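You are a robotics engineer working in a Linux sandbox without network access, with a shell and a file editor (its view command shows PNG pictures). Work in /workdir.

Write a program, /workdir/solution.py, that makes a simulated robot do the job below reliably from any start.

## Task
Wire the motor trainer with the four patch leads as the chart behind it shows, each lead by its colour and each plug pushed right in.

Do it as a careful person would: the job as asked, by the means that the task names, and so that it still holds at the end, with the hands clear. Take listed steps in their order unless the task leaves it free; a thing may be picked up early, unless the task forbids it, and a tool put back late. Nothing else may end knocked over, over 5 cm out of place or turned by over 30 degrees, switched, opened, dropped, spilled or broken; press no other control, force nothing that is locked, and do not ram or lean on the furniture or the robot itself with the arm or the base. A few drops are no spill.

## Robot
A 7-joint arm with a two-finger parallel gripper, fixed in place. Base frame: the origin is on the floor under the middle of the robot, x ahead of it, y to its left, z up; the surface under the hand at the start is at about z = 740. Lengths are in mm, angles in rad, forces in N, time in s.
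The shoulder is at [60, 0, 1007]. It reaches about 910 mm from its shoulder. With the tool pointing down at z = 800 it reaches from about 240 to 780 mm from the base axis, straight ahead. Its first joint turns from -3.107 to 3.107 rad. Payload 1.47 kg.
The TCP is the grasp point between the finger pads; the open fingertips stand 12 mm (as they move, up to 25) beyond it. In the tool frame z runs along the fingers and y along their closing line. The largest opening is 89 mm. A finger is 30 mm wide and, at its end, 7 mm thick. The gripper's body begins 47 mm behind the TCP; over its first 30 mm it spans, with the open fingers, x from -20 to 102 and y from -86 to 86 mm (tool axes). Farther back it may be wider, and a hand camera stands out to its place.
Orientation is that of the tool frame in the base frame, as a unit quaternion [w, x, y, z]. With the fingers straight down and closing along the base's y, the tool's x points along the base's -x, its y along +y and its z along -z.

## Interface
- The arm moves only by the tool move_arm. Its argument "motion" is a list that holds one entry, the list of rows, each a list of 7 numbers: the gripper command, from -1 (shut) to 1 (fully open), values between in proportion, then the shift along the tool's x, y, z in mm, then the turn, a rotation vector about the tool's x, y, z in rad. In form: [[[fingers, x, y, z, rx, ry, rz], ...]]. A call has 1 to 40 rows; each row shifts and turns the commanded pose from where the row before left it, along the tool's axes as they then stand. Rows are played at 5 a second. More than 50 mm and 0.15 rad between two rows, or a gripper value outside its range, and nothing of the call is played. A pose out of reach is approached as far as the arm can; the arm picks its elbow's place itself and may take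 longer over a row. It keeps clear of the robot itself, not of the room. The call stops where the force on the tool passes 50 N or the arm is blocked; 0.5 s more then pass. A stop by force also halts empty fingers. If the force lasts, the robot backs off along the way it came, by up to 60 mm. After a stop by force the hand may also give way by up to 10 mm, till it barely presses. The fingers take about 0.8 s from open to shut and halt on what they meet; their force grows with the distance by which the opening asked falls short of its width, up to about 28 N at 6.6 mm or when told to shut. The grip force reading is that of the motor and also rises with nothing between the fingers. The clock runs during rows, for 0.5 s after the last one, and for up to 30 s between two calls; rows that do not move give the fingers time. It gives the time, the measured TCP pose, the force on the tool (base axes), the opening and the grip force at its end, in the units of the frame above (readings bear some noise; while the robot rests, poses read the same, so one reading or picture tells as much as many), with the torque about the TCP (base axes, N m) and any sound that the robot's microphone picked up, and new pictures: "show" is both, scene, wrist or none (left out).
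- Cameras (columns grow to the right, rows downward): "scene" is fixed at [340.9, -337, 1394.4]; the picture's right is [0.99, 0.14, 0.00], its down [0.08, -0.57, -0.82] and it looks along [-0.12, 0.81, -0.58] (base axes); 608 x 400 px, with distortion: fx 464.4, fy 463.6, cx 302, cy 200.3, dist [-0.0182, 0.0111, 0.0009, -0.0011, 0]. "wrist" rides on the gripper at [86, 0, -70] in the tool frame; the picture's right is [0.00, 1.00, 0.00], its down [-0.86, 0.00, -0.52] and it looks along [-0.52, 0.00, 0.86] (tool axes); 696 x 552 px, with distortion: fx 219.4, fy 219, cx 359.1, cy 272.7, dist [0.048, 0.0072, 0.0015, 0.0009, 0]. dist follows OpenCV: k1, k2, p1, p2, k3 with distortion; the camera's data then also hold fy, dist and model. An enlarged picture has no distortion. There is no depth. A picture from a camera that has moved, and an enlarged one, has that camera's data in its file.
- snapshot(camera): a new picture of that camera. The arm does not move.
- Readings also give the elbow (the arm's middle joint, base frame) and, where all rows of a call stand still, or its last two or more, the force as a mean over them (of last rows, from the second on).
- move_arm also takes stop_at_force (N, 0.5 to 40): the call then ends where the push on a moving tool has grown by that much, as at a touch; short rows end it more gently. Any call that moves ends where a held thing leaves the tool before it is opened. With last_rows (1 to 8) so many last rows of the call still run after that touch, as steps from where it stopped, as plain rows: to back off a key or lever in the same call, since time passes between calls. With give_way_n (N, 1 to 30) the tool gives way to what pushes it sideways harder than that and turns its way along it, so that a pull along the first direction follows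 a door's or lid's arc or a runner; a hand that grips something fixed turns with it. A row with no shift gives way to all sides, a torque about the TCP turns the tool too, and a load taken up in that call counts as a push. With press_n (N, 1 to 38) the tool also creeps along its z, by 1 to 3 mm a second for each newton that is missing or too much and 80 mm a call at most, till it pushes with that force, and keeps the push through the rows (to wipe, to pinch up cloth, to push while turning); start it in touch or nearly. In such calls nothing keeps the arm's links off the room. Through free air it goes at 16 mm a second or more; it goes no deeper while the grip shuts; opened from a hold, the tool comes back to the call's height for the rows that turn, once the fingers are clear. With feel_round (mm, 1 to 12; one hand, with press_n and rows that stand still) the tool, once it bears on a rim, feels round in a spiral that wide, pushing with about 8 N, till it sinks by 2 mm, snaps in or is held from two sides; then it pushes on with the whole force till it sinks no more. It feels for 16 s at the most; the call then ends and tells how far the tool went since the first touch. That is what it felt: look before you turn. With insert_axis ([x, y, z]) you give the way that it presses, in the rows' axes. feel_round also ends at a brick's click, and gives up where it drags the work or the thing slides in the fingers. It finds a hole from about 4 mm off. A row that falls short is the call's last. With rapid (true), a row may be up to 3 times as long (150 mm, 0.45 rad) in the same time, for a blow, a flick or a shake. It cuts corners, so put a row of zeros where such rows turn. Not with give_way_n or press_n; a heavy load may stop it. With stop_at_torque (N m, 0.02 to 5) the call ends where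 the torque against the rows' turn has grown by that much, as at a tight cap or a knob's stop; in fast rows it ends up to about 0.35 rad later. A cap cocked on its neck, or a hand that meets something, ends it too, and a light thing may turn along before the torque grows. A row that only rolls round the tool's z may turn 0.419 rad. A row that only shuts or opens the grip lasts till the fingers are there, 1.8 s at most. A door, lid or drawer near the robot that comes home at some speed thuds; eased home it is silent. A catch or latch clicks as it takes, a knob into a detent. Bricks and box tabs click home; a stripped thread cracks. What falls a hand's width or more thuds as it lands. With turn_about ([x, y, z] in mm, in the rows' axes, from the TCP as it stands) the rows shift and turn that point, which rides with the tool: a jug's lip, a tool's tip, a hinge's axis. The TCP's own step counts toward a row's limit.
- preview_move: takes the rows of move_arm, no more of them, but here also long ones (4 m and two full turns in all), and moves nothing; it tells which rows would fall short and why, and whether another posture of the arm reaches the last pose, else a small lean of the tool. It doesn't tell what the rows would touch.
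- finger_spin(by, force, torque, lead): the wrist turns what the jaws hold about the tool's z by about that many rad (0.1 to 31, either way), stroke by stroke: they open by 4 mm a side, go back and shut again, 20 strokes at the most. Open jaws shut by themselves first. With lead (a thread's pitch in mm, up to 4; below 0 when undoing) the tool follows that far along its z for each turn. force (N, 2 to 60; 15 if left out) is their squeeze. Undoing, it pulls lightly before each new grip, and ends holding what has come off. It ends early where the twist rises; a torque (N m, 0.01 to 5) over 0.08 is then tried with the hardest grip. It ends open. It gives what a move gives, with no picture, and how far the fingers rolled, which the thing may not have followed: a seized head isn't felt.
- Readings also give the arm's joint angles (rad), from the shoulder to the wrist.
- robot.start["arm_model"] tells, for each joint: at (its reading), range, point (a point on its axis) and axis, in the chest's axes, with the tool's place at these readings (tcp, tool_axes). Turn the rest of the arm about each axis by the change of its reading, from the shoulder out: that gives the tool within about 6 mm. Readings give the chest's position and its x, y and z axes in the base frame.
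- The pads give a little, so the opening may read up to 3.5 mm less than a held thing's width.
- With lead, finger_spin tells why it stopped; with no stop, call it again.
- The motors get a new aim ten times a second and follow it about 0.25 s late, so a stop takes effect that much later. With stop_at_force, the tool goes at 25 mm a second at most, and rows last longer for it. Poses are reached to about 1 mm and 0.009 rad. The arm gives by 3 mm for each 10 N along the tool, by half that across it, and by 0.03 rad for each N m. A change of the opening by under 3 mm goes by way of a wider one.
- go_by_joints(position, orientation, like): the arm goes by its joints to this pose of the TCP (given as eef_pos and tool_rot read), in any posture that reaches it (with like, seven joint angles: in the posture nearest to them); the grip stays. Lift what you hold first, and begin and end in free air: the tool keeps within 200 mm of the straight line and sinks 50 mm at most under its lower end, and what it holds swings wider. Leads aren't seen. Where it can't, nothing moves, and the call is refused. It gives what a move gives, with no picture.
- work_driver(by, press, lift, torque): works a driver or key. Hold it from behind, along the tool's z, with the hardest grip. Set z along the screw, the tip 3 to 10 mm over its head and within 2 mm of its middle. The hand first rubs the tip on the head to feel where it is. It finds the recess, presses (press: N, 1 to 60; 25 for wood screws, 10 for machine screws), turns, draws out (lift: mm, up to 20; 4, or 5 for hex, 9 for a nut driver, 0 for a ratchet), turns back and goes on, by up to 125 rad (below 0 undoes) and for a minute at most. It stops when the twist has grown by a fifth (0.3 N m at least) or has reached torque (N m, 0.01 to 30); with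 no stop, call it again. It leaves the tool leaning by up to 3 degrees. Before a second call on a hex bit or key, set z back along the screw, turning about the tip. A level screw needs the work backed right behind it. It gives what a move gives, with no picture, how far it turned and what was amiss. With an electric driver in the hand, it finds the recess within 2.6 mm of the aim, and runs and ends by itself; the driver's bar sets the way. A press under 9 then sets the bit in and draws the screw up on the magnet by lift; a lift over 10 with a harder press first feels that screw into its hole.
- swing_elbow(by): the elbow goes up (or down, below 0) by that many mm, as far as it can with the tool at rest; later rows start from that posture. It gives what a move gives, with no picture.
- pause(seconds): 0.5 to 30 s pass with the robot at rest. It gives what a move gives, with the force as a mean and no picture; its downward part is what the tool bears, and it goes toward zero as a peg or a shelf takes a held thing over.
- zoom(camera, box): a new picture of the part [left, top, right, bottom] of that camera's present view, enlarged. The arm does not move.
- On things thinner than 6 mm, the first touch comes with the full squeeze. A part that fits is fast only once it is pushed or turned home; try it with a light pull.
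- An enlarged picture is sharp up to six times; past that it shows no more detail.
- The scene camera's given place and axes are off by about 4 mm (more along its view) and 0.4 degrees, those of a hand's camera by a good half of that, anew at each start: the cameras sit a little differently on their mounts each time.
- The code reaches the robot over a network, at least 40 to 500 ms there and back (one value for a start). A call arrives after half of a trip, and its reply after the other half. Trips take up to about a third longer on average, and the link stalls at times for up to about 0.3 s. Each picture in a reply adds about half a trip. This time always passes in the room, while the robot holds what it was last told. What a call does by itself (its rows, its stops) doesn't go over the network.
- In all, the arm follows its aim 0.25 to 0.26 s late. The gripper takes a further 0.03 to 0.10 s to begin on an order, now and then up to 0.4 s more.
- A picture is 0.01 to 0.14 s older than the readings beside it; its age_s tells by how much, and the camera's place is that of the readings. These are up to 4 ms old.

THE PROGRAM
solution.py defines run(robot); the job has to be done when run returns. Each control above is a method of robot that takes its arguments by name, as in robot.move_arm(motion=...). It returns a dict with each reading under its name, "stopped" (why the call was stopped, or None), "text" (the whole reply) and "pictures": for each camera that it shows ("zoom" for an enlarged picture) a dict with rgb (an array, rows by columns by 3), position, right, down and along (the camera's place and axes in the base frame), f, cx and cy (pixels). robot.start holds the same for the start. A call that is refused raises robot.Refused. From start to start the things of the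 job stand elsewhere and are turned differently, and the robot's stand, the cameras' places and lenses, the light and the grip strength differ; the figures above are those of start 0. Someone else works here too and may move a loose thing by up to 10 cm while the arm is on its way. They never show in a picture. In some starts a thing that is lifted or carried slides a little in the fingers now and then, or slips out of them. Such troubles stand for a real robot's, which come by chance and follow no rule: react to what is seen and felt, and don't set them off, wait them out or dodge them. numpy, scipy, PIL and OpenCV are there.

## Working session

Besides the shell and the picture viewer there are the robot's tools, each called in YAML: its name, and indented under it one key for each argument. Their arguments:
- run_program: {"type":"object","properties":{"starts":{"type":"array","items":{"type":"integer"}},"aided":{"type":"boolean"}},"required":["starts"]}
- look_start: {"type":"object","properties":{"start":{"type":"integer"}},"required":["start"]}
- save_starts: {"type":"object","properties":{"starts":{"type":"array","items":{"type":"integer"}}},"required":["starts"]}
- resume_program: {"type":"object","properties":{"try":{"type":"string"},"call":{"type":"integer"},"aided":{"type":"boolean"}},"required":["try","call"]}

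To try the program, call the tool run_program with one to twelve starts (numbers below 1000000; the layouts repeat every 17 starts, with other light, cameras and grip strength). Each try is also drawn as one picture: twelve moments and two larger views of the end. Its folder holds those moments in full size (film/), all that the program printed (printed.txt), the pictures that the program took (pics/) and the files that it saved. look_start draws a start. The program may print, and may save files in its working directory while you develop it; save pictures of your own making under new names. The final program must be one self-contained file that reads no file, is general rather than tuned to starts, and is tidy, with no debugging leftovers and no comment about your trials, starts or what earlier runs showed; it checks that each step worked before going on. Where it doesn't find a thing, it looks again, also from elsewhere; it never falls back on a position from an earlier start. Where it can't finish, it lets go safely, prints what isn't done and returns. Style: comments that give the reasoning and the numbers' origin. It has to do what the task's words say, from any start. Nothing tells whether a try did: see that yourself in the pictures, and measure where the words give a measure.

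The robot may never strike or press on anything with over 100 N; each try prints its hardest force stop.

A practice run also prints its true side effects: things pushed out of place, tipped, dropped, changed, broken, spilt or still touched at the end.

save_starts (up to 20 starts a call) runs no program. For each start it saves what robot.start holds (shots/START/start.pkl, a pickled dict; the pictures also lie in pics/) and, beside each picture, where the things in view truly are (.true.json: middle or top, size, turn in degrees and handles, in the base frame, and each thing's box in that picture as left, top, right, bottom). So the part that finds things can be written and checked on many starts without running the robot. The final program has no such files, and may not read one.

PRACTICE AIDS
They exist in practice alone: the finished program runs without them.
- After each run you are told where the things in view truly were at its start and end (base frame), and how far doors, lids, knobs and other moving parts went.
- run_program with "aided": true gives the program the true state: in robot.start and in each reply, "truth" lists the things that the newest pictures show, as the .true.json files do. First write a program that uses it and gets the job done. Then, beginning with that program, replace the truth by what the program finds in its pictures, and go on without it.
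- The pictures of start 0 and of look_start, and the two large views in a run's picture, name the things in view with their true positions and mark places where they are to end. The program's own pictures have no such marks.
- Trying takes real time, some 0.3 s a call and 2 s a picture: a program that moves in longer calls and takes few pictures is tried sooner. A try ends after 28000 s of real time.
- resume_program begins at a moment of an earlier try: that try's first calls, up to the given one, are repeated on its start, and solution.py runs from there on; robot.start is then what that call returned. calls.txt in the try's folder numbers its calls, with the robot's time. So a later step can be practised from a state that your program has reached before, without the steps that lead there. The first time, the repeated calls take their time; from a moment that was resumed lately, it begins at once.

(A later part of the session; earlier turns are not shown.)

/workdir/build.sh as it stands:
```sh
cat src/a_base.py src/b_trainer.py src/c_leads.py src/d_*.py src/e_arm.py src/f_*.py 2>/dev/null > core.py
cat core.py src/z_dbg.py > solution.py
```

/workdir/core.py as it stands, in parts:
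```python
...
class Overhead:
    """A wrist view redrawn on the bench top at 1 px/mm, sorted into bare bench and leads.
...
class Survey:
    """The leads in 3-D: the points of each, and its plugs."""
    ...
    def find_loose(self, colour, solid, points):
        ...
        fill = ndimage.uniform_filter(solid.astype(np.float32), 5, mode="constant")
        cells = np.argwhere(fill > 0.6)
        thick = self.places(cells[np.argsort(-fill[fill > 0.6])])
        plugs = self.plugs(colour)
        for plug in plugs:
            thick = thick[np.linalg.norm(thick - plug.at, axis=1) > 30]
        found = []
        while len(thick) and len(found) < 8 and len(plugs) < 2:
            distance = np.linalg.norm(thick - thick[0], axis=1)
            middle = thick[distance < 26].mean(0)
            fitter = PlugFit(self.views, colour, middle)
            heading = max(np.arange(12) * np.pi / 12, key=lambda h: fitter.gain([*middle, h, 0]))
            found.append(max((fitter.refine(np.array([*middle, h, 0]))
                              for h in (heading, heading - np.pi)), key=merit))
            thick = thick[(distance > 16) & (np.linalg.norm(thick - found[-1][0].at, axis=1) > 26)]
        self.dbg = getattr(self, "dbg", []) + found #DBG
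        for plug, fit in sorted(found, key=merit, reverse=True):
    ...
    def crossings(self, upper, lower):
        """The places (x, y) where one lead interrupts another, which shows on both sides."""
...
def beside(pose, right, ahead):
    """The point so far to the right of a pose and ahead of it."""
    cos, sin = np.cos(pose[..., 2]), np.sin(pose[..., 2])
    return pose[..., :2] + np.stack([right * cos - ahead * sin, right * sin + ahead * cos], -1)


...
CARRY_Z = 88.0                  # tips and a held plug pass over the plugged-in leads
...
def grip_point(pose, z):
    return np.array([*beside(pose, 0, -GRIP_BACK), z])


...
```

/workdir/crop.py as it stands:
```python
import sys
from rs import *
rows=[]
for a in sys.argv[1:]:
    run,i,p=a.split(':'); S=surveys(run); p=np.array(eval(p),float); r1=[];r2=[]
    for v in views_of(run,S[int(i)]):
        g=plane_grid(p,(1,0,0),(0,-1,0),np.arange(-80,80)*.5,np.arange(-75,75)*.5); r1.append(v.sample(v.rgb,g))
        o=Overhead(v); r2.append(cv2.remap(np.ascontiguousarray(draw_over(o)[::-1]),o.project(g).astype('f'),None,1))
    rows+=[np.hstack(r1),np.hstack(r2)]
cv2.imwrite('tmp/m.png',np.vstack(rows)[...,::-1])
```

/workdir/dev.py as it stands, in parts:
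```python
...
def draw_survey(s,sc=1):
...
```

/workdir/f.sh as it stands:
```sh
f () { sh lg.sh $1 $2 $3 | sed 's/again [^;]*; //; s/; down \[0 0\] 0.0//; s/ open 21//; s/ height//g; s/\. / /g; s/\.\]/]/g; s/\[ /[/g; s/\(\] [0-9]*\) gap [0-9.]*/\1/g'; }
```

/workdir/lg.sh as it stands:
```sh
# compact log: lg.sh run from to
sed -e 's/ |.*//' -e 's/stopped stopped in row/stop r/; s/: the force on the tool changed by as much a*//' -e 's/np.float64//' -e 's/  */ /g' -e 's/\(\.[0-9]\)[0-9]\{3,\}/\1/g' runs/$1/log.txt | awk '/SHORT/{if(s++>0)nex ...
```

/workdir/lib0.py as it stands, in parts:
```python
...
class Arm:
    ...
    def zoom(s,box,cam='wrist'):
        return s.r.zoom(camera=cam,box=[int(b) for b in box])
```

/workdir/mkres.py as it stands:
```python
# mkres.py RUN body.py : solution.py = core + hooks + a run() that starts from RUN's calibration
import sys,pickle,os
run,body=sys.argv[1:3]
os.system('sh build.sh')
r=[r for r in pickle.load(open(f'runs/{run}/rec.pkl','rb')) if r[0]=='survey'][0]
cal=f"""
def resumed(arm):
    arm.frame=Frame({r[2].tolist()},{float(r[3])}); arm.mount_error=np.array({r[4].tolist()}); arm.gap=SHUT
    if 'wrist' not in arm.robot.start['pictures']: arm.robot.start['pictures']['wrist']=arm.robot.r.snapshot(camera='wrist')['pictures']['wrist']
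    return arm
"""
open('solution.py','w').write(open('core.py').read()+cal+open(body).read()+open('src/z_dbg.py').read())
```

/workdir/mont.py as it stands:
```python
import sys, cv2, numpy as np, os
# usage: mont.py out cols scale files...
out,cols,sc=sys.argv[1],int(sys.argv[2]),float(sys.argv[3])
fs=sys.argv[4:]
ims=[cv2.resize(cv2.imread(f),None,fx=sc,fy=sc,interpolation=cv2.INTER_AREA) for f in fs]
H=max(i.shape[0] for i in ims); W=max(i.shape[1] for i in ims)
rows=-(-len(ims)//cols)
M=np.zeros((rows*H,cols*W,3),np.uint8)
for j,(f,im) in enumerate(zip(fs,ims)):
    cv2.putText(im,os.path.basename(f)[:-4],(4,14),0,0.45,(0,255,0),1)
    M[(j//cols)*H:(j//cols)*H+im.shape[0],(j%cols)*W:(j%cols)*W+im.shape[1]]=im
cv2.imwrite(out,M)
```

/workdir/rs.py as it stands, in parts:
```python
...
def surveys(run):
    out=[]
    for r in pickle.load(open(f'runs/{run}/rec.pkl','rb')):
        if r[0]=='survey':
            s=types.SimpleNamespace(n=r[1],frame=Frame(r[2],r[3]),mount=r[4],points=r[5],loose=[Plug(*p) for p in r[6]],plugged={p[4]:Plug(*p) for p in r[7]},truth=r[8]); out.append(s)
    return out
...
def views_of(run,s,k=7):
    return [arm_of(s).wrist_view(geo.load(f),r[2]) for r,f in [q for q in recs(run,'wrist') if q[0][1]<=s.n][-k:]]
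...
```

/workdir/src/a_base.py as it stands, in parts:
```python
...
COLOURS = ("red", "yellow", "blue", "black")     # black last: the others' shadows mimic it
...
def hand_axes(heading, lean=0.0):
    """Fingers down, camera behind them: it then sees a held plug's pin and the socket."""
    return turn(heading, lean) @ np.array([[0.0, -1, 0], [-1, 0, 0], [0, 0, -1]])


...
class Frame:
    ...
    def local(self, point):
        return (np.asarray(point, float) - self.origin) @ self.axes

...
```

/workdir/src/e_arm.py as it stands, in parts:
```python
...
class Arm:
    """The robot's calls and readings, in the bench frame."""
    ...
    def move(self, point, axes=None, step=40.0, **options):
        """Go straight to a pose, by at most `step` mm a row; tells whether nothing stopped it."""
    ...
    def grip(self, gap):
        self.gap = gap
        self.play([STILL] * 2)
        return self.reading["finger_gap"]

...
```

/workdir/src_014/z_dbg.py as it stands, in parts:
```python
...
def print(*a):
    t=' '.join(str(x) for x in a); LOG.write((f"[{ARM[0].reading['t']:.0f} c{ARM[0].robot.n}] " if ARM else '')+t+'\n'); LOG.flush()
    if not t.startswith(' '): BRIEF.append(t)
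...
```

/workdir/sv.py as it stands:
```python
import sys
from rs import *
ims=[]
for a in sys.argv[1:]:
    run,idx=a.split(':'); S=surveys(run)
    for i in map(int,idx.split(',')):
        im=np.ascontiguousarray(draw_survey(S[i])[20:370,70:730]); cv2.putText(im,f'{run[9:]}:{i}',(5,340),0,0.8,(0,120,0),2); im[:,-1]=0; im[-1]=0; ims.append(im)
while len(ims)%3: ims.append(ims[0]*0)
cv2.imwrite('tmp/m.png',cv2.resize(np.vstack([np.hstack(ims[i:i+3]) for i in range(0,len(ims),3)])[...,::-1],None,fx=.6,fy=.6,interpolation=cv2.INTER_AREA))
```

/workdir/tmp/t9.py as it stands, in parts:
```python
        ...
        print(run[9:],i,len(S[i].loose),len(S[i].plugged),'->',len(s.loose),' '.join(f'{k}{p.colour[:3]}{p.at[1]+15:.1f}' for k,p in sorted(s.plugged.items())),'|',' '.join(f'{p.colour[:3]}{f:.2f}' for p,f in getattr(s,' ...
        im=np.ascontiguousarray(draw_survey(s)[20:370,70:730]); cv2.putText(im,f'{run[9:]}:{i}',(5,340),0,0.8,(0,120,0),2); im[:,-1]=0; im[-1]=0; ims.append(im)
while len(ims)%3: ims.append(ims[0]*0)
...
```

View /workdir/tmp/m.png

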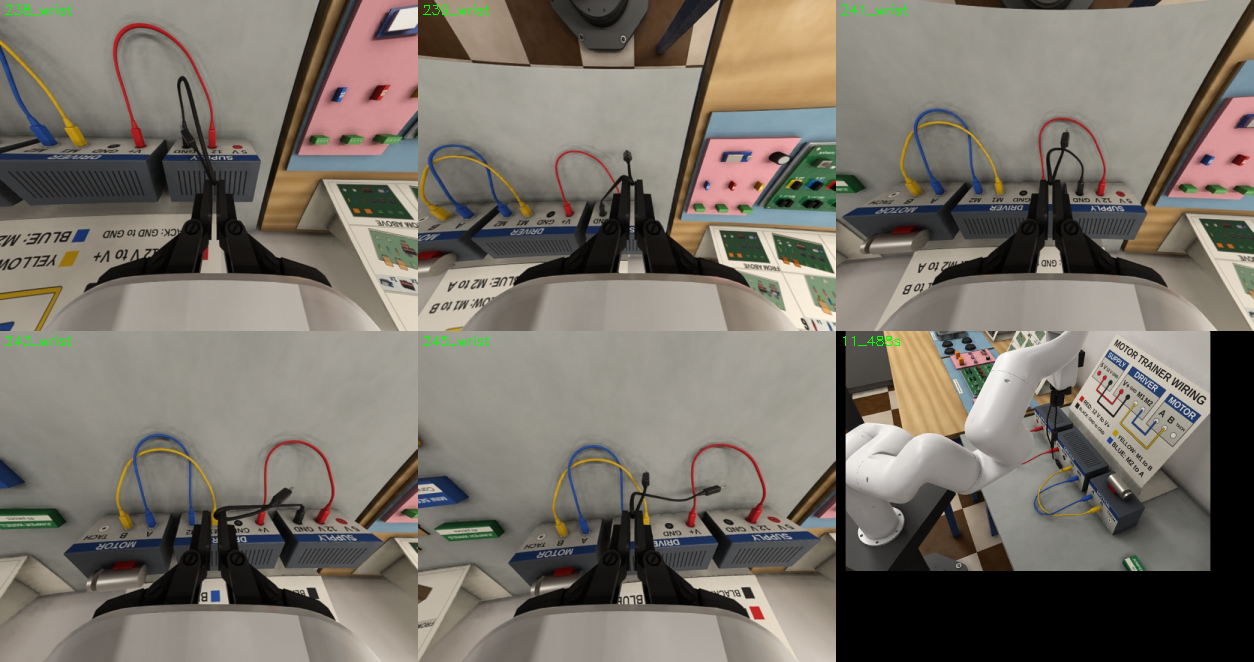

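```bash
cd /workdir && . ./f.sh; f 015_start43 0 12 | cut -c1-420; python sv.py 015_start43:0,2,3,4,5,6,7,8,10
```

```text
[40 c15] survey 0 : 8 in ; MOVE black [-167 -51 5] -0.1 -0.04 -> 2; room 49.9 z 26.5; gap 12.2 z 25.4; inhand [0 6.9 -18.9] 90; held [37.7 -18.6] 0.02; touch [-0.2 6.2 0.3]; push [-0.9 18.5 1.5] 1
[90 c37] survey 1 : 7 in 2bla1.0; MOVE black [-76 -60 5] -0.0 -0.03 -> 4; room 28.0 z 26.5; gap 12.3 z 27.0; inhand [0.5 9 -20.7] 90; held [39.8 -20.9] 0.0; touch [-0.5 6.2 0.1]; push [-1 18.2 1.2] 1
[139 c59] survey 2 : 6 in 2bla0.9 4bla1.2; MOVE red [-24 -73 5] 0.13 -0.04 -> [-100 -75 0.5]; down [15 -9] 0.6; room -14.3 z 30.5 open 18; gap 12.1 z 32.2
[187 c80] survey 3 : 6 in 2bla0.9 4bla1.6; MOVE red [65 -59 5] -0.16 -0.02 -> 3; room 15.3 z 26.5; gap 11.7 z 27.3; inhand [-0.4 8.8 -21.2] 90; held [40.4 -21.5] -0.01; touch [-0.2 5.5 -0.7]; push [-0.8 19.1 0.6] 1
[239 c102] survey 4 : 5 in 2bla1.2 3red0.5 4bla1.5; MOVE red [-113 -76 5] 0.11 -0.04 -> 1; room 17.2 z 26.5; gap 12.1 z 27.0; inhand [-0.6 8.6 -20.3] 89; held [39.7 -21.1] -0.01; touch [0.3 3.4 -0.2]; push [-0.5 18.5 0.6] 1
[288 c124] survey 5 : 4 in 1red0.5 2bla1.0 3red0.2 4bla1.3; MOVE blue [83 -75 5] -0.7 -0.03 -> 7; room 49.0 z 26.5; gap 11.9 z 25.9; inhand [0.1 7.6 -19.9] 93; held [38.9 -19 ] 0.03; touch [1.3 0.5 -1 ]; push [-0.2 18.5 1.8] 1
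[339 c146] survey 6 : 3 in 1red-0.5 2bla0.6 3red-0.5 4bla1.0 7blu1.6; MOVE blue [-27 -28 6] -0.5 -0.06 -> 6; tug [-7 -130 -1.6] 31 [40.3 -176.8 -1.6]; room 10.8 z 49.5 open 15; gap 2.9 z 48.3
[379 c164] survey 7 : 3 in 1red-0.5 2bla1.2 3red-0.2 4bla0.9 7blu1.5; MOVE blue [-64 -95 8] 0.62 -0.25 -> 6; down [-18 9] 0.7; room -15.0 z 30.5 open 18; stop r 5 [0.2, -0.3, 1.7]; blue lead: something lies under the fingertips
[411 c179] survey 8 : 3 in 1red-0.6 2bla1.6 3red-0.4 4bla1.5 7blu1.2; MOVE blue [-73 -96 7] 0.89 -0.15 -> 6; tug [-31.8 -129.1 0.8] 13 [60.8 -108.5 0.6]; down [0 -12] 0.4; room 9.2 z 32.0 open 15; gap 2.6 z 33.1; stop r 2 [-1.3, 2.9, 0.8]; blue lead: the lead is caught
[451 c198] survey 9 : 3 in 1red0.6 2bla0.6 3red-0.1 4bla0.7 7blu1.1; MOVE blue [-49 -93 9] 0.98 -0.24 -> 6; tug [-8.8 -123.5 0.7] 19 [60.2 -137.1 0.6]; down [0 -6] 0.2; room 11.8 z 37.8 open 15; gap 3.2 z 36.4; stop r 1 [-0.5, 2.3, -0.5]; blue lead: the lead is caught
[489 c217] survey 10 : 3 in 1red0.6 2bla1.1 3red0.0 4bla0.9 7blu1.1; MOVE blue [-43 -96 9] 1.0 -0.23 -> 6; tug [-2.8 -125.8 0.7] 20 [60.3 -136.7 0.6]; room 17.0 z 38.0 open 15; gap 3.1 z 38.6; stop r 1 [-1.0, 4.7, 0.2]; blue lead: the lead is caught
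[525 c235] survey 11 : 3 in 1red0.3 2bla0.9 3red0.0 4bla1.7 7blu1.3; MOVE blue [-43 -96 9] 1.03 -0.22 -> 6; down [-9 0] 0.3; room -11.7 z 30.5 open 26; stop r 6 [-1.2, 1.0, 2.2]; blue lead: something lies under the fingertips
[558 c250] survey 12 : 3 in 1red0.3 2bla1.9 3red0.0 4bla1.9 7blu0.9; MOVE yellow [186 -83 4] 0.08 -0.03 -> [100 -75 0]; room 16.4 z 26.5; gap 12.2 z 26.3
```

View /workdir/tmp/m.png

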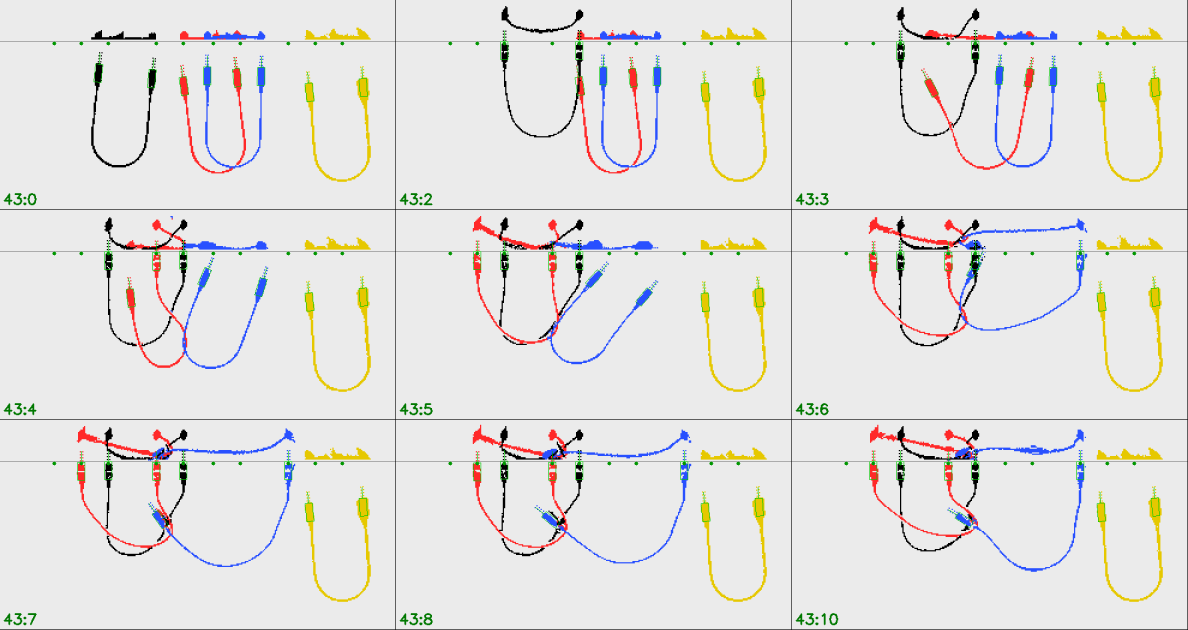

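```bash
cd /workdir && cat tmp/pl.py rs.py; python tmp/pl.py 015_start43:0 015_start43:2 015_start43:3 015_start41:0 015_start50:0; python crop.py 015_start43:2:55,-215,4
```

```text
import sys; sys.path.insert(0,'.')
from rs import *
W=dict(red=[1,3],black=[2,4],yellow=[5,8],blue=[6,7])
for a in sys.argv[1:]:
    run,i=a.split(':'); S=surveys(run)[int(i)]; s=Survey([Overhead(v) for v in views_of(run,S)]); arm=arm_of(S)
    L=[l for l in (Lead(arm,s,c,W[c]) for c in COLOURS) if l.free_ends]
    l,e,sp=plan(s,L,History()); print(run,i,l.colour,e,sp)
    for l in L:
        for e in l.free_ends:
            if l.hemmed_in(e): print('   ',l.colour,np.round(l.poses[e],1),len(s.cable(l.plugs[e])),*[np.round(v,1) for v in (*l.cable_grip(e,0),l.tug_goal(e,l.cable_grip(e,0)[1]))])
    print('    ',' '.join(f'{a.colour[:3]}<{b.colour[:3]}:{cost_of_order(s,a,b):.1f}({len(s.crossings(a.colour,b.colour))})' for a,b in permutations(L,2) if cost_of_order(s,a,b)+len(s.crossings(a.colour,b.colour))>0))
# draw the surveys of a run: rs.py run [first last]
import sys
from dev import *
def surveys(run):
    out=[]
    for r in pickle.load(open(f'runs/{run}/rec.pkl','rb')):
        if r[0]=='survey':
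            s=types.SimpleNamespace(n=r[1],frame=Frame(r[2],r[3]),mount=r[4],points=r[5],loose=[Plug(*p) for p in r[6]],plugged={p[4]:Plug(*p) for p in r[7]},truth=r[8]); out.append(s)
    return out
import glob,geo
def recs(run,kind):
    R=[r for r in pickle.load(open(f'runs/{run}/rec.pkl','rb')) if r[0]==kind]
    F=sorted(glob.glob(f'runs/{run}/pics/*_{kind}.png'),key=lambda f:int(os.path.basename(f).split('_')[0]))
    return list(zip(R,[f[:-4] for f in F[len(F)-len(R):]]))
def arm_of(s):
    arm=Arm(types.SimpleNamespace(start={'joint angles':[-1]*7})); arm.frame=s.frame; arm.mount_error=s.mount; return arm
def views_of(run,s,k=7):
    return [arm_of(s).wrist_view(geo.load(f),r[2]) for r,f in [q for q in recs(run,'wrist') if q[0][1]<=s.n][-k:]]
if __name__=='__main__':
    S=surveys(sys.argv[1]); idx=list(range(len(S))) if len(sys.argv)<3 else [int(a) for a in sys.argv[2:]]
    ims=[]
    for i in idx:
        im=np.ascontiguousarray(draw_survey(S[i])[10:380,70:730]); cv2.putText(im,f'{i} c{S[i].n}',(5,360),0,0.8,(0,120,0),2); im[:,-1]=0; im[-1]=0; ims.append(im)
    while len(ims)%3: ims.append(ims[0]*0)
    cv2.imwrite('tmp/m.png',cv2.resize(np.vstack([np.hstack(ims[i:i+3]) for i in range(0,len(ims),3)])[...,::-1],None,fx=.62,fy=.62,interpolation=cv2.INTER_AREA))
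015_start43 0 black 0 None
     red<blu:2.6(47) red<bla:3.2(0) yel<red:2.1(0) yel<blu:1.5(0) blu<red:3.3(128) bla<red:1.5(3)
015_start43 2 red 0 [-100.   -75.     0.5]
     red<blu:2.5(44) yel<red:2.1(0) yel<blu:1.5(0) blu<red:3.8(117)
015_start43 3 blue 1 None
     red<blu:2.8(25) yel<red:2.1(0) yel<blu:1.5(0) blu<red:1.5(62)
015_start41 0 yellow 0 None
     red<blu:3.9(103) red<bla:0.6(0) yel<blu:1.2(120) blu<red:3.0(123) blu<yel:5.6(0) blu<bla:0.0(1) bla<red:2.5(6)
015_start50 0 red 0 None
     red<bla:4.3(173) yel<blu:1.0(0) blu<bla:2.2(0) bla<red:4.5(112) bla<blu:3.1(30)
```

View /workdir/tmp/m.png

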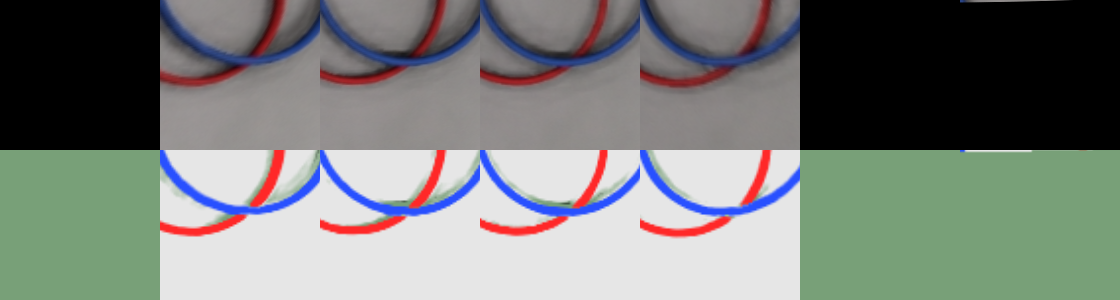

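```bash
cd /workdir && cat > tmp/cr.py <<'E'
import sys; sys.path.insert(0,'.')
from rs import *
from scipy.cluster.hierarchy import fclusterdata
import glob
runs=sys.argv[1:]
for a in runs:
    run,i=a.split(':'); S=surveys(run)[int(i)]; s=Survey([Overhead(v) for v in views_of(run,S)])
    pickle.dump((s,S.frame,S.mount),open(f'tmp/sv_{run}_{i}.pkl','wb'))
    out=[]
    for A,B in combinations(COLOURS,2):
        a_,b_=s.crossings(A,B),s.crossings(B,A); P=np.vstack([a_,b_]); w=np.r_[np.ones(len(a_)),np.zeros(len(b_))]
        if len(P)<2: continue
        c=fclusterdata(P,10,'distance')
        for k in set(c):
            if (c==k).sum()>4: out.append(f'{A[:3]}/{B[:3]}@{np.round(P[c==k].mean(0)).astype(int).tolist()}:{int(w[c==k].sum())}/{int((1-w[c==k]).sum())}')
    print(run[9:],i,' '.join(out).replace(', ',','))
E
python tmp/cr.py $(for n in 34 35 36 37 38 39; do echo 014_start$n:0; done) 015_start43:2 015_start43:3 > tmp/o1 & python tmp/cr.py $(for n in $(seq 40 50); do echo 015_start$n:0; done) > tmp/o2; wait; cat tmp/o1 tmp/o2
cat > sv.py <<'E'
import sys
from rs import *
ims=[]; C=int(os.environ.get('C',3)); Z=float(os.environ.get('Z',.6)); T=int(os.environ.get('T',20))
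for a in sys.argv[1:]:
    run,idx=a.split(':'); S=surveys(run)
    for i in map(int,idx.split(',')):
        im=np.ascontiguousarray(draw_survey(S[i])[T:370,70:730]); cv2.putText(im,f'{run[9:]}:{i}',(5,360-T),0,0.8,(0,120,0),2); im[:,-1]=0; im[-1]=0; ims.append(im)
while len(ims)%C: ims.append(ims[0]*0)
cv2.imwrite('tmp/m.png',cv2.resize(np.vstack([np.hstack(ims[i:i+C]) for i in range(0,len(ims),C)])[...,::-1],None,fx=Z,fy=Z,interpolation=cv2.INTER_AREA))
E
C=4 Z=.55 T=80 python sv.py $(for n in 34 35 36 37 38 39; do echo 014_start$n:0; done) $(for n in $(seq 40 50); do echo 015_start$n:0; done)
```

```text
34 0 red/blu@[69,-215]:109/9
35 0 red/blu@[-69,-212]:0/34 red/bla@[-125,-183]:61/172 blu/bla@[-37,-274]:0/5
36 0 red/blu@[56,-216]:29/56 yel/bla@[256,-274]:0/18
37 0 red/bla@[-30,-70]:0/5 yel/bla@[134,-234]:0/5
38 0 red/bla@[-155,-215]:0/47
39 0 blu/bla@[120,-83]:0/6
43 2 red/blu@[60,-206]:44/117 red/bla@[-17,-107]:2/89
43 3 red/blu@[27,-195]:25/62 red/bla@[-67,-141]:139/0
40 0 red/blu@[71,-210]:94/0 blu/bla@[31,-114]:0/5
41 0 red/blu@[-8,-214]:103/11 red/blu@[-3,-143]:0/112 yel/blu@[74,-216]:120/0
42 0 red/bla@[-110,-88]:0/5 yel/blu@[55,-216]:99/0 yel/bla@[142,-239]:0/7
43 0 red/blu@[60,-206]:47/128
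44 0 red/blu@[83,-248]:104/1
45 0 red/bla@[-96,-217]:16/211 yel/blu@[139,-225]:18/91
46 0 red/blu@[43,-211]:114/18 red/bla@[-40,-99]:0/13 blu/bla@[82,-79]:0/19 blu/bla@[-9,-84]:0/23 blu/bla@[-22,-72]:5/0
47 0 red/blu@[25,-247]:90/16
48 0 red/bla@[-152,-212]:9/92 yel/blu@[167,-208]:17/89 blu/bla@[105,-84]:0/7
49 0 red/blu@[89,-181]:119/0 red/blu@[98,-139]:5/0
50 0 red/bla@[-140,-157]:81/0 red/bla@[-226,-187]:92/112 blu/bla@[-49,-247]:0/30
```

View /workdir/tmp/m.png

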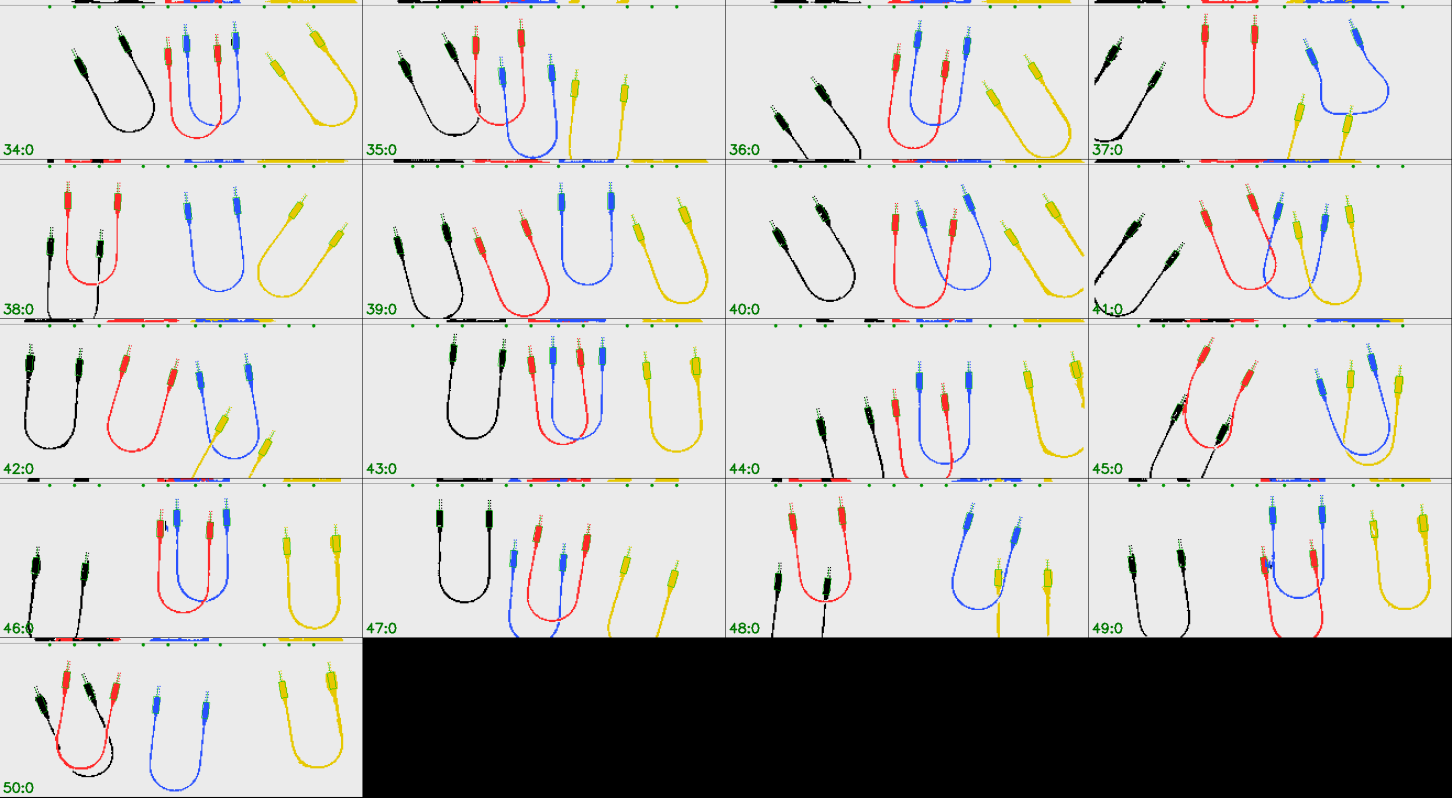

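```bash
cd /workdir && cat > tmp/b1.py <<'E'
def run(robot):
    arm=resumed(Arm(robot)); arm.side=-1
    pose=np.array([-76,-107,-0.44]); axes=hand_axes(pose[2])
    place=np.array([*beside(pose,-15,-12),pose[2]]); over=40.3
    def see(tag):
        o=robot.r.zoom(camera='wrist',box=[260,220,460,380])
        P=[t for t in o.get('truth',[]) if 'plug' in t['name'] and 'black' in t['name']]
        t=min(P,key=lambda t:np.linalg.norm(arm.frame.local(t['centre'])-arm.at))
        print(tag,np.round(arm.at,1),np.round(arm.frame.local(t['centre']),1))
    arm.move(grip_point(place,CARRY_Z),axes); see('up')
    arm.move(grip_point(place,over),axes,stop_at_force=6); see('down')
    arm.move(grip_point((place+pose)/2,over),axes,stop_at_force=6); see('half')
    arm.move(grip_point(pose,over),axes,stop_at_force=6); see('over')
    arm.grip(18); see('open')
    arm.move(grip_point(pose,30.5),axes,step=3,stop_at_force=6); see('low')
E
python mkres.py 015_start45 tmp/b1.py
```

```text
(no output)
```

resume_program:
  try: "015_start45"
  call: 173
  aided: true

```text
start 45: the program ran to its end; ended at 398 s after 12 calls; force stops 0; side effects: patch black b is still touched; patch red is still touched; picture: runs/016_start45/film.png
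truly, at the start (base frame, mm): red patch lead middle [297.0, 368.0, 743.0]; red patch plug middle [375.0, 453.0, 746.0], turned -73.0 degrees; red patch plug middle [401.0, 367.0, 746.0], turned -73.0 degrees; black patch lead middle [187.0, 337.0, 743.0]; black patch plug middle [266.0, 414.0, 746.0], turned -70.0 degrees; black patch plug middle [297.0, 330.0, 746.0], turned -70.0 degrees; yellow patch lead middle [480.0, 136.0, 743.0]; yellow patch plug middle [531.0, 234.0, 746.0], turned -49.0 degrees; yellow patch plug middle [586.0, 165.0, 746.0], turned -50.0 degrees; blue patch lead middle [486.0, 156.0, 744.0]; blue patch plug middle [482.0, 262.0, 746.0], turned -28.0 degrees; blue patch plug middle [580.0, 229.0, 746.0], turned -30.0 degrees; processor module middle [94.0, 599.0, 761.0], turned -45.0 degrees; blue fuse middle [169.0, 623.0, 762.0], turned -45.0 degrees; red fuse middle [131.0, 660.0, 762.0], turned -45.0 degrees; terminal plug middle [218.0, 673.0, 765.0], turned -45.0 degrees
truly, at the end (base frame, mm): red patch lead middle [341.0, 413.0, 762.0]; red patch plug middle [350.0, 534.0, 782.0], turned -45.0 degrees; red patch plug middle [438.0, 445.0, 782.0], turned -45.0 degrees; black patch lead middle [290.0, 409.0, 756.0]; black patch plug middle [381.0, 502.0, 782.0], turned -45.0 degrees; black patch plug middle [379.0, 380.0, 746.0], turned -72.0 degrees; yellow patch lead middle [500.0, 252.0, 770.0]; yellow patch plug middle [505.0, 378.0, 782.0], turned -45.0 degrees; yellow patch plug middle [625.0, 258.0, 782.0], turned -45.0 degrees; blue patch lead middle [495.0, 248.0, 767.0]; blue patch plug middle [537.0, 346.0, 782.0], turned -45.0 degrees; blue patch plug middle [594.0, 289.0, 782.0], turned -45.0 degrees; wiring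 chart middle [645.0, 553.0, 915.0], turned -45.0 degrees; processor module middle [94.0, 599.0, 761.0], turned -45.0 degrees; red fuse middle [131.0, 660.0, 762.0], turned -45.0 degrees; yellow fuse middle [94.0, 698.0, 762.0], turned -45.0 degrees
truly, parts that move: brown kit box inner wall turns from 90 (shut) to 0 (open) degrees: -0 at the start, -0 to -0 on the way, -0 at the end; brown kit box right front ear turns from 90 (shut) to 0 (open) degrees: -0 at the start, -0 to -0 on the way, -0 at the end; brown kit box front wall turns from 90 (shut) to 0 (open) degrees: -0 at the start, -0 to -0 on the way, -0 at the end
up [ -96.4 -116.8   87.7] [ -75.6 -105.2    5.9]; down [ -97.1 -116.3   39.9] [ -75.6 -105.2    5.9]; half [ -88.5 -114.7   40. ] [ -75.6 -105.2    5.9]; over [ -77.9 -112.6   40.1] [ -70.7 -104.5    5.9]; open [ -78.  -112.4   40.1] [ -65.  -101.7    5.9]; low [ -78.6 -112.2   37.2] [ -65.7 -101.     5.9] END 0
```

```bash
cd /workdir && python mont.py tmp/m.png 6 0.33 $(ls runs/016_start45/pics/*zoom.png | tail -6)
```

```text
(no output)
```

View /workdir/tmp/m.png

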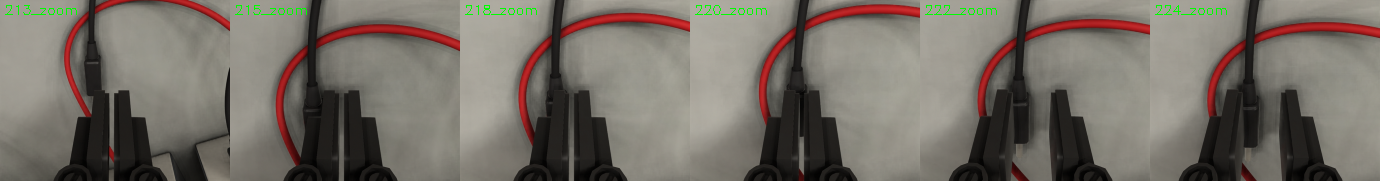

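```bash
cd /workdir && for r in 014_start36 015_start41 015_start50; do tail -1 runs/$r/printed.txt | cut -c1-400; done; C=5 Z=.45 T=80 python sv.py 014_start36:3,4,5,6,7,8,9,10,11,12 015_start41:2,3,4,5,6,7,8,9,10,-1 015_start50:1,2,3,4,5,6,7,8,9,-1
```

```text
blu7; blu6; bla-p; bla2; bla4; red-p; red3; red1; yel8; yel5; yellow lead: the fingers did not close on the plug; yel-TUG; yel5; All four leads are plugged in as the chart shows. END 8
yel5; yel8; red3; red1; blu-p; blu6; blu7; bla-p; bla2; bla4; All four leads are plugged in as the chart shows. END 8
red1; red3; blu-p; blu6; blu7; yel-p; yel8; yel5; bla-p; bla2; bla4; black lead: the plug is no longer where it was; bla-TUG; black lead: the lead is caught; bla4; black lead: something lies under the fingertips; bla-TUG; black lead: the lead is caught; bla4; All four leads are plugged in as the chart shows. END 8
```

View /workdir/tmp/m.png

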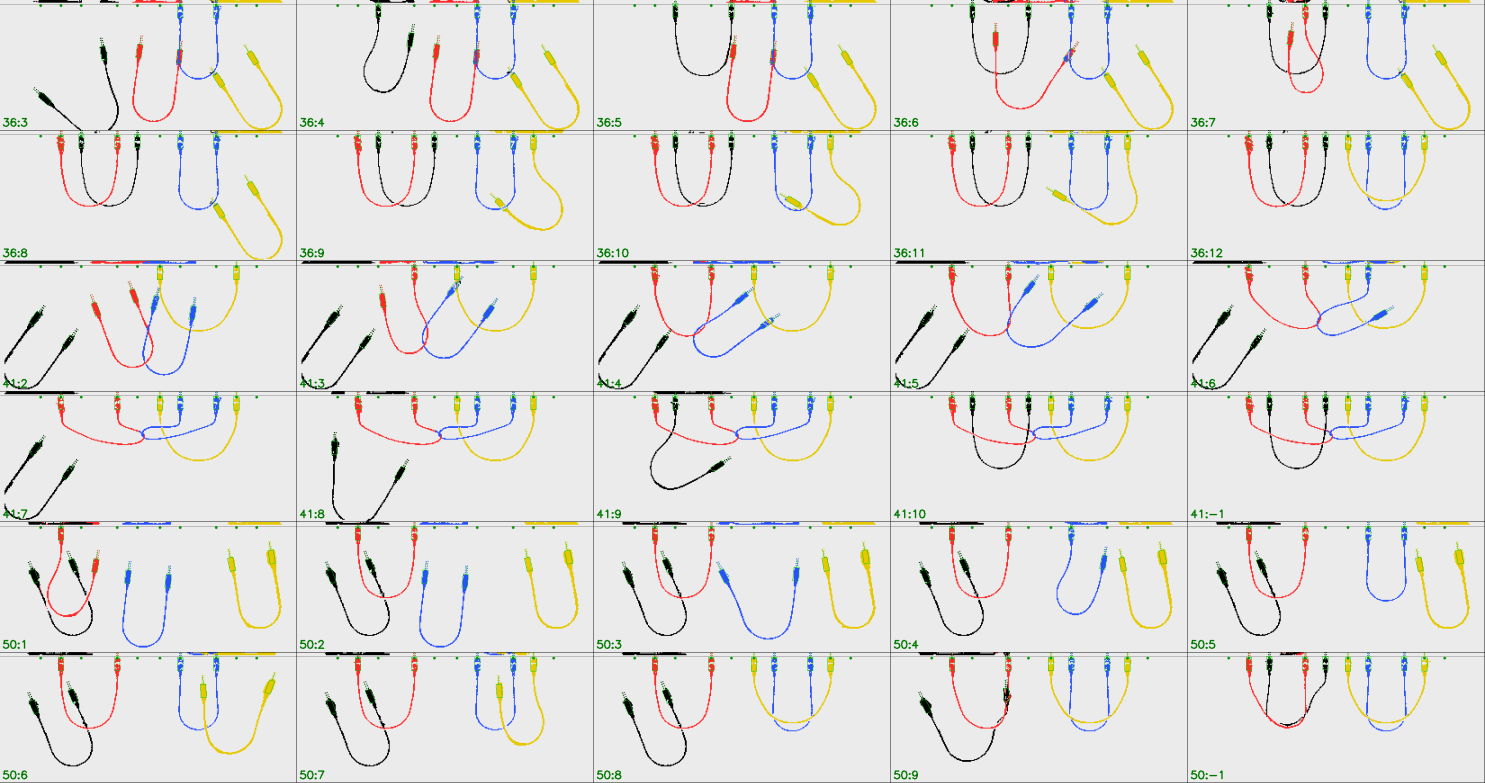

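```bash
cd /workdir && cp -r src src_015 && cat src/b_trainer.py ed.py
```

```text
# ---------------------------------------------------------------- the trainer and the chart

FACE_GREY, HEADER_BLUE, INK = (165, 160, 155), (25, 50, 110), (25, 25, 25)


def ring_colour(socket):
    if SOCKET_NAMES[socket] == "GND":
        return INK
    return (150, 24, 24) if "V" in SOCKET_NAMES[socket] else (198, 193, 188)


def face_drawing():
    """The three front faces, 540 x 90 mm at 4 px/mm."""
    image = np.full((360, 2160, 3), (45, 47, 52), np.uint8)

    def pixel(x, z):
        return int(round(4 * (x + 270))), int(round(4 * (BOX_HEIGHT - z)))

    def write(words, x, z, colour):
        scale = 1.6 if words == "TACH" else 2.0
        (width, height), _ = cv2.getTextSize(words, 0, scale, 8)
        column, row = pixel(x, z)
        cv2.putText(image, words, (column - width // 2 + 4, row + height // 2 - 2), 0, scale,
                    colour, 8)

    for name, left, right in BOXES:
        cv2.rectangle(image, pixel(left, 0), pixel(right, 72), FACE_GREY, -1)
        cv2.rectangle(image, pixel(left, 72), pixel(right, BOX_HEIGHT), HEADER_BLUE, -1)
        write(name, (left + right) / 2, 81, FACE_GREY)
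    for socket, x in enumerate(SOCKET_X):
        cv2.circle(image, pixel(x, SOCKET_Z), 36, ring_colour(socket), -1)
        cv2.circle(image, pixel(x, SOCKET_Z), 36, INK, 2)
        cv2.circle(image, pixel(x, SOCKET_Z), 10, INK, -1)
        write(SOCKET_NAMES[socket], x, 60, INK)
    return image


def tones(rgb):
    """Log brightness and two log colour ratios: gain and colour cast only add constants."""
    log = np.log(rgb.astype(np.float32) + 8)
    return np.stack([log.mean(-1), 1.5 * (log[..., 0] - log[..., 1]),
                     1.5 * (log[..., 2] - log[..., 1])], -1)


def find_board(view, pattern, step, row_places, headings, xs, ys):
    """Where a flat pattern that stands on the bench matches the view best.

    The pattern's columns are `step` mm apart, as are the xs, and its rows lie at row_places
    (y, z). Returns the correlation, the pattern's middle and its heading.
    """
    pattern = tones(pattern)
    pattern -= pattern.mean((0, 1))
    pattern /= np.linalg.norm(pattern)
    image = tones(cv2.GaussianBlur(view.rgb, (0, 0), 0.8))
    outside = tuple(map(float, image.mean((0, 1))))
    rows, width = pattern.shape[:2]

    def window_sums(values):
        total = np.cumsum(values, 1, dtype=float)
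        total = np.concatenate([0 * total[:, :1], total], 1)
        return total[:, width:] - total[:, :-width]

    best = (-1.0, None, None)
    for heading in headings:
        axes = turn(heading)
        grid = plane_grid((0, 0, 0), axes[:, 0], axes[:, 1], xs, ys)
        product = total = squares = 0
        for (y, z), row in zip(row_places, pattern):
            seen = view.sample(image, grid + axes @ [0, y, z], outside)
            product = product + cv2.matchTemplate(seen, row[None], cv2.TM_CCORR)
            total, squares = total + seen, squares + seen * seen
        spread = (window_sums(squares) - window_sums(total) ** 2 / (rows * width)).sum(-1)
        score = product / np.sqrt(np.maximum(spread, 10))
        score[ys < view.at @ axes[:, 1] + 50] = 0        # seen edge-on or from behind
        i, j = np.unravel_index(score.argmax(), score.shape)
        if score[i, j] > best[0]:
            best = (score[i, j], axes @ [xs[j] + step * (width - 1) / 2, ys[i], 0], heading)
    return best


def find_trainer(view, near=None):
    """The bench frame to about a centimetre, from a view in the base frame, or None."""
    rows = [(0, BENCH_Z + BOX_HEIGHT - 4.5 - 9 * i) for i in range(10)]

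    def search(step, headings, xs, ys):
        pattern = cv2.resize(face_drawing(), (540 // step, 10), interpolation=cv2.INTER_AREA)
        return find_board(view, pattern, step, rows, headings, np.arange(*xs, step), ys)

    # First coarsely, over all that faces the robot within its reach, then finely.
    if near:
        middle, heading = near.origin, near.heading
    else:
        _, middle, heading = search(10, np.radians(np.arange(-210, 31, 2.0)), (-700, 700),
                                    np.arange(300, 900, 6))
    x, y, _ = middle @ turn(heading)
    score, middle, heading = search(4, heading + np.radians(np.arange(-3, 3.1, 0.5)),
                                    (x - 340, x + 340), np.arange(y - 30, y + 30, 2))
    # The trainer correlates at about 0.8, the rest of the room at about 0.3.
    return Frame(middle + BENCH_Z * UP, heading) if score > 0.55 else None


def find_rings(view, reach):
    """(socket, pixel) for each socket ring seen clearly within `reach` mm of its place."""
    span = np.arange(-48, 49) / 4
    radius = np.hypot(*np.meshgrid(span, span))
    wide = np.arange(-48 - 4 * reach, 49 + 4 * reach) / 4
    found = []
    for socket, x in enumerate(SOCKET_X):
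        grid = plane_grid((x, 0, SOCKET_Z), (1, 0, 0), UP, wide, wide)
        if not view.shows(grid[::len(wide) - 1, ::len(wide) - 1]).all():
            continue
        ring = np.full(radius.shape + (3,), FACE_GREY, np.float32)
        for limit, colour in ((9, 40), (8.4, ring_colour(socket)), (3.2, 120), (2.5, 15)):
            ring[radius < limit] = colour
        score = cv2.matchTemplate(view.sample(view.rgb.astype(np.float32), grid),
                                  cv2.GaussianBlur(ring, (0, 0), 2), cv2.TM_CCOEFF_NORMED)
        i, j = np.unravel_index(score.argmax(), score.shape)
        # A ring in plain view correlates at 0.85 or more, a half hidden one at about 0.5.
        if score[i, j] < 0.75 or not (0 < i < 8 * reach and 0 < j < 8 * reach):
            continue
        dz, dx = (0.5 * (a - c) / (a - 2 * b + c)
                  for a, b, c in (score[i - 1:i + 2, j], score[i, j - 1:j + 2]))
        found.append((socket, view.project(grid[i + 48, j + 48] + [dx / 4, 0, dz / 4])))
    return found


def calibrate(arm, shots):
    """Fit the bench frame and the wrist camera's mount to the socket rings in (picture, TCP)s.

    Tells whether enough rings agree. The mount is known to about 2 mm and 0.004 rad
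    beforehand, which holds the fit where the views say little.
    """
    for reach in (14, 4):
        rings = [find_rings(arm.wrist_view(*shot), reach) for shot in shots]
        if sum(map(len, rings)) < 15:
            return False

        def misses(guess):
            frame, gaps = arm.frame.moved(guess[:3], guess[3]), []
            for shot, found in zip(shots, rings):
                if found:
                    view = arm.wrist_view(*shot, frame, guess[4:])
                    sockets = np.array([(SOCKET_X[s], 0, SOCKET_Z) for s, _ in found])
                    gaps.append(np.cross(view.rays([p for _, p in found]), sockets - view.at))
            return np.r_[np.concatenate(gaps).ravel(), guess[4:7] / 4, guess[7:] / 0.008]

        fit = least_squares(misses, np.r_[np.zeros(4), arm.mount_error], loss="soft_l1",
                            f_scale=0.2, x_scale="jac")
        arm.frame, arm.mount_error = arm.frame.moved(fit.x[:3], fit.x[3]), fit.x[4:]
    return np.median(np.abs(fit.fun)) < 0.5


def colour_of(light):
    """Index into COLOURS for RGB values given relative to a grey surround."""
    red, green, blue = np.moveaxis(np.log(light + 0.06), -1, 0)
    # A lead's brightest channel is e^1.5 times its darkest; half covered, still e^0.5.
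    return np.select([blue - red > 0.38, (red - blue > 0.38) & (red + blue < 2 * green),
                      red - green > 0.33], [2, 1, 0], 3)


def read_chart(view):
    """{colour: its two sockets, left first} from a view in the bench frame, or None.

    The chart leans back by 30 degrees on a foot 90 mm high. It draws the boxes at 0.738 of
    their width, and each lead as a line that runs down from its sockets. Rows are mm up
    the chart: headers 223 to 249, panels from 145, sockets at 168.
    """
    scale, slope = 0.738, np.array([0, 0.5, 0.866])
    drawing = np.full((105, 408, 3), (198, 193, 188), np.uint8)         # rows 255 down to 150
    for _, left, right in BOXES:
        columns = slice(round(204 + scale * left), round(204 + scale * right))
        drawing[6:, columns], drawing[6:32, columns] = FACE_GREY, (55, 75, 125)
    for socket, x in enumerate(SOCKET_X):
        cv2.circle(drawing, (round(204 + scale * x), 87), 8, ring_colour(socket), -1)
    score, middle, heading = find_board(
        view, cv2.resize(drawing, (136, 15), interpolation=cv2.INTER_AREA), 3,
        [(90 * UP + (251.5 - 7 * i) * slope)[1:] for i in range(15)],
        np.radians(np.arange(-12, 12.1, 1.5)), np.arange(-400, 400, 3), np.arange(60, 240, 3))
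    if score < 0.55:
        return None
    axes, wiring = turn(heading), {colour: [] for colour in COLOURS}
    for socket, x in enumerate(SOCKET_X):
        grid = plane_grid(middle + 90 * UP, axes[:, 0], axes @ slope,
                          scale * x + np.arange(-12, 13), np.arange(129, 140))
        across = view.sample(view.rgb, grid).mean(0)
        light = across / np.percentile(across, 70, axis=0)
        darkest = light[light.min(1).argmin()]
        if darkest.min() < 0.75:
            wiring[COLOURS[colour_of(darkest)]].append(socket)
    return wiring if all(len(pair) == 2 for pair in wiring.values()) else None


def sub(f,a,b):
    f={'a':'src/a_base.py','b':'src/b_trainer.py','c':'src/c_leads.py','d':'src/d_plan.py','e':'src/e_arm.py','f':'src/f_job.py','z':'src/z_dbg.py'}.get(f,f)
    s=open(f).read(); assert s.count(a)==1,(f,a,s.count(a)); open(f,'w').write(s.replace(a,b))
```

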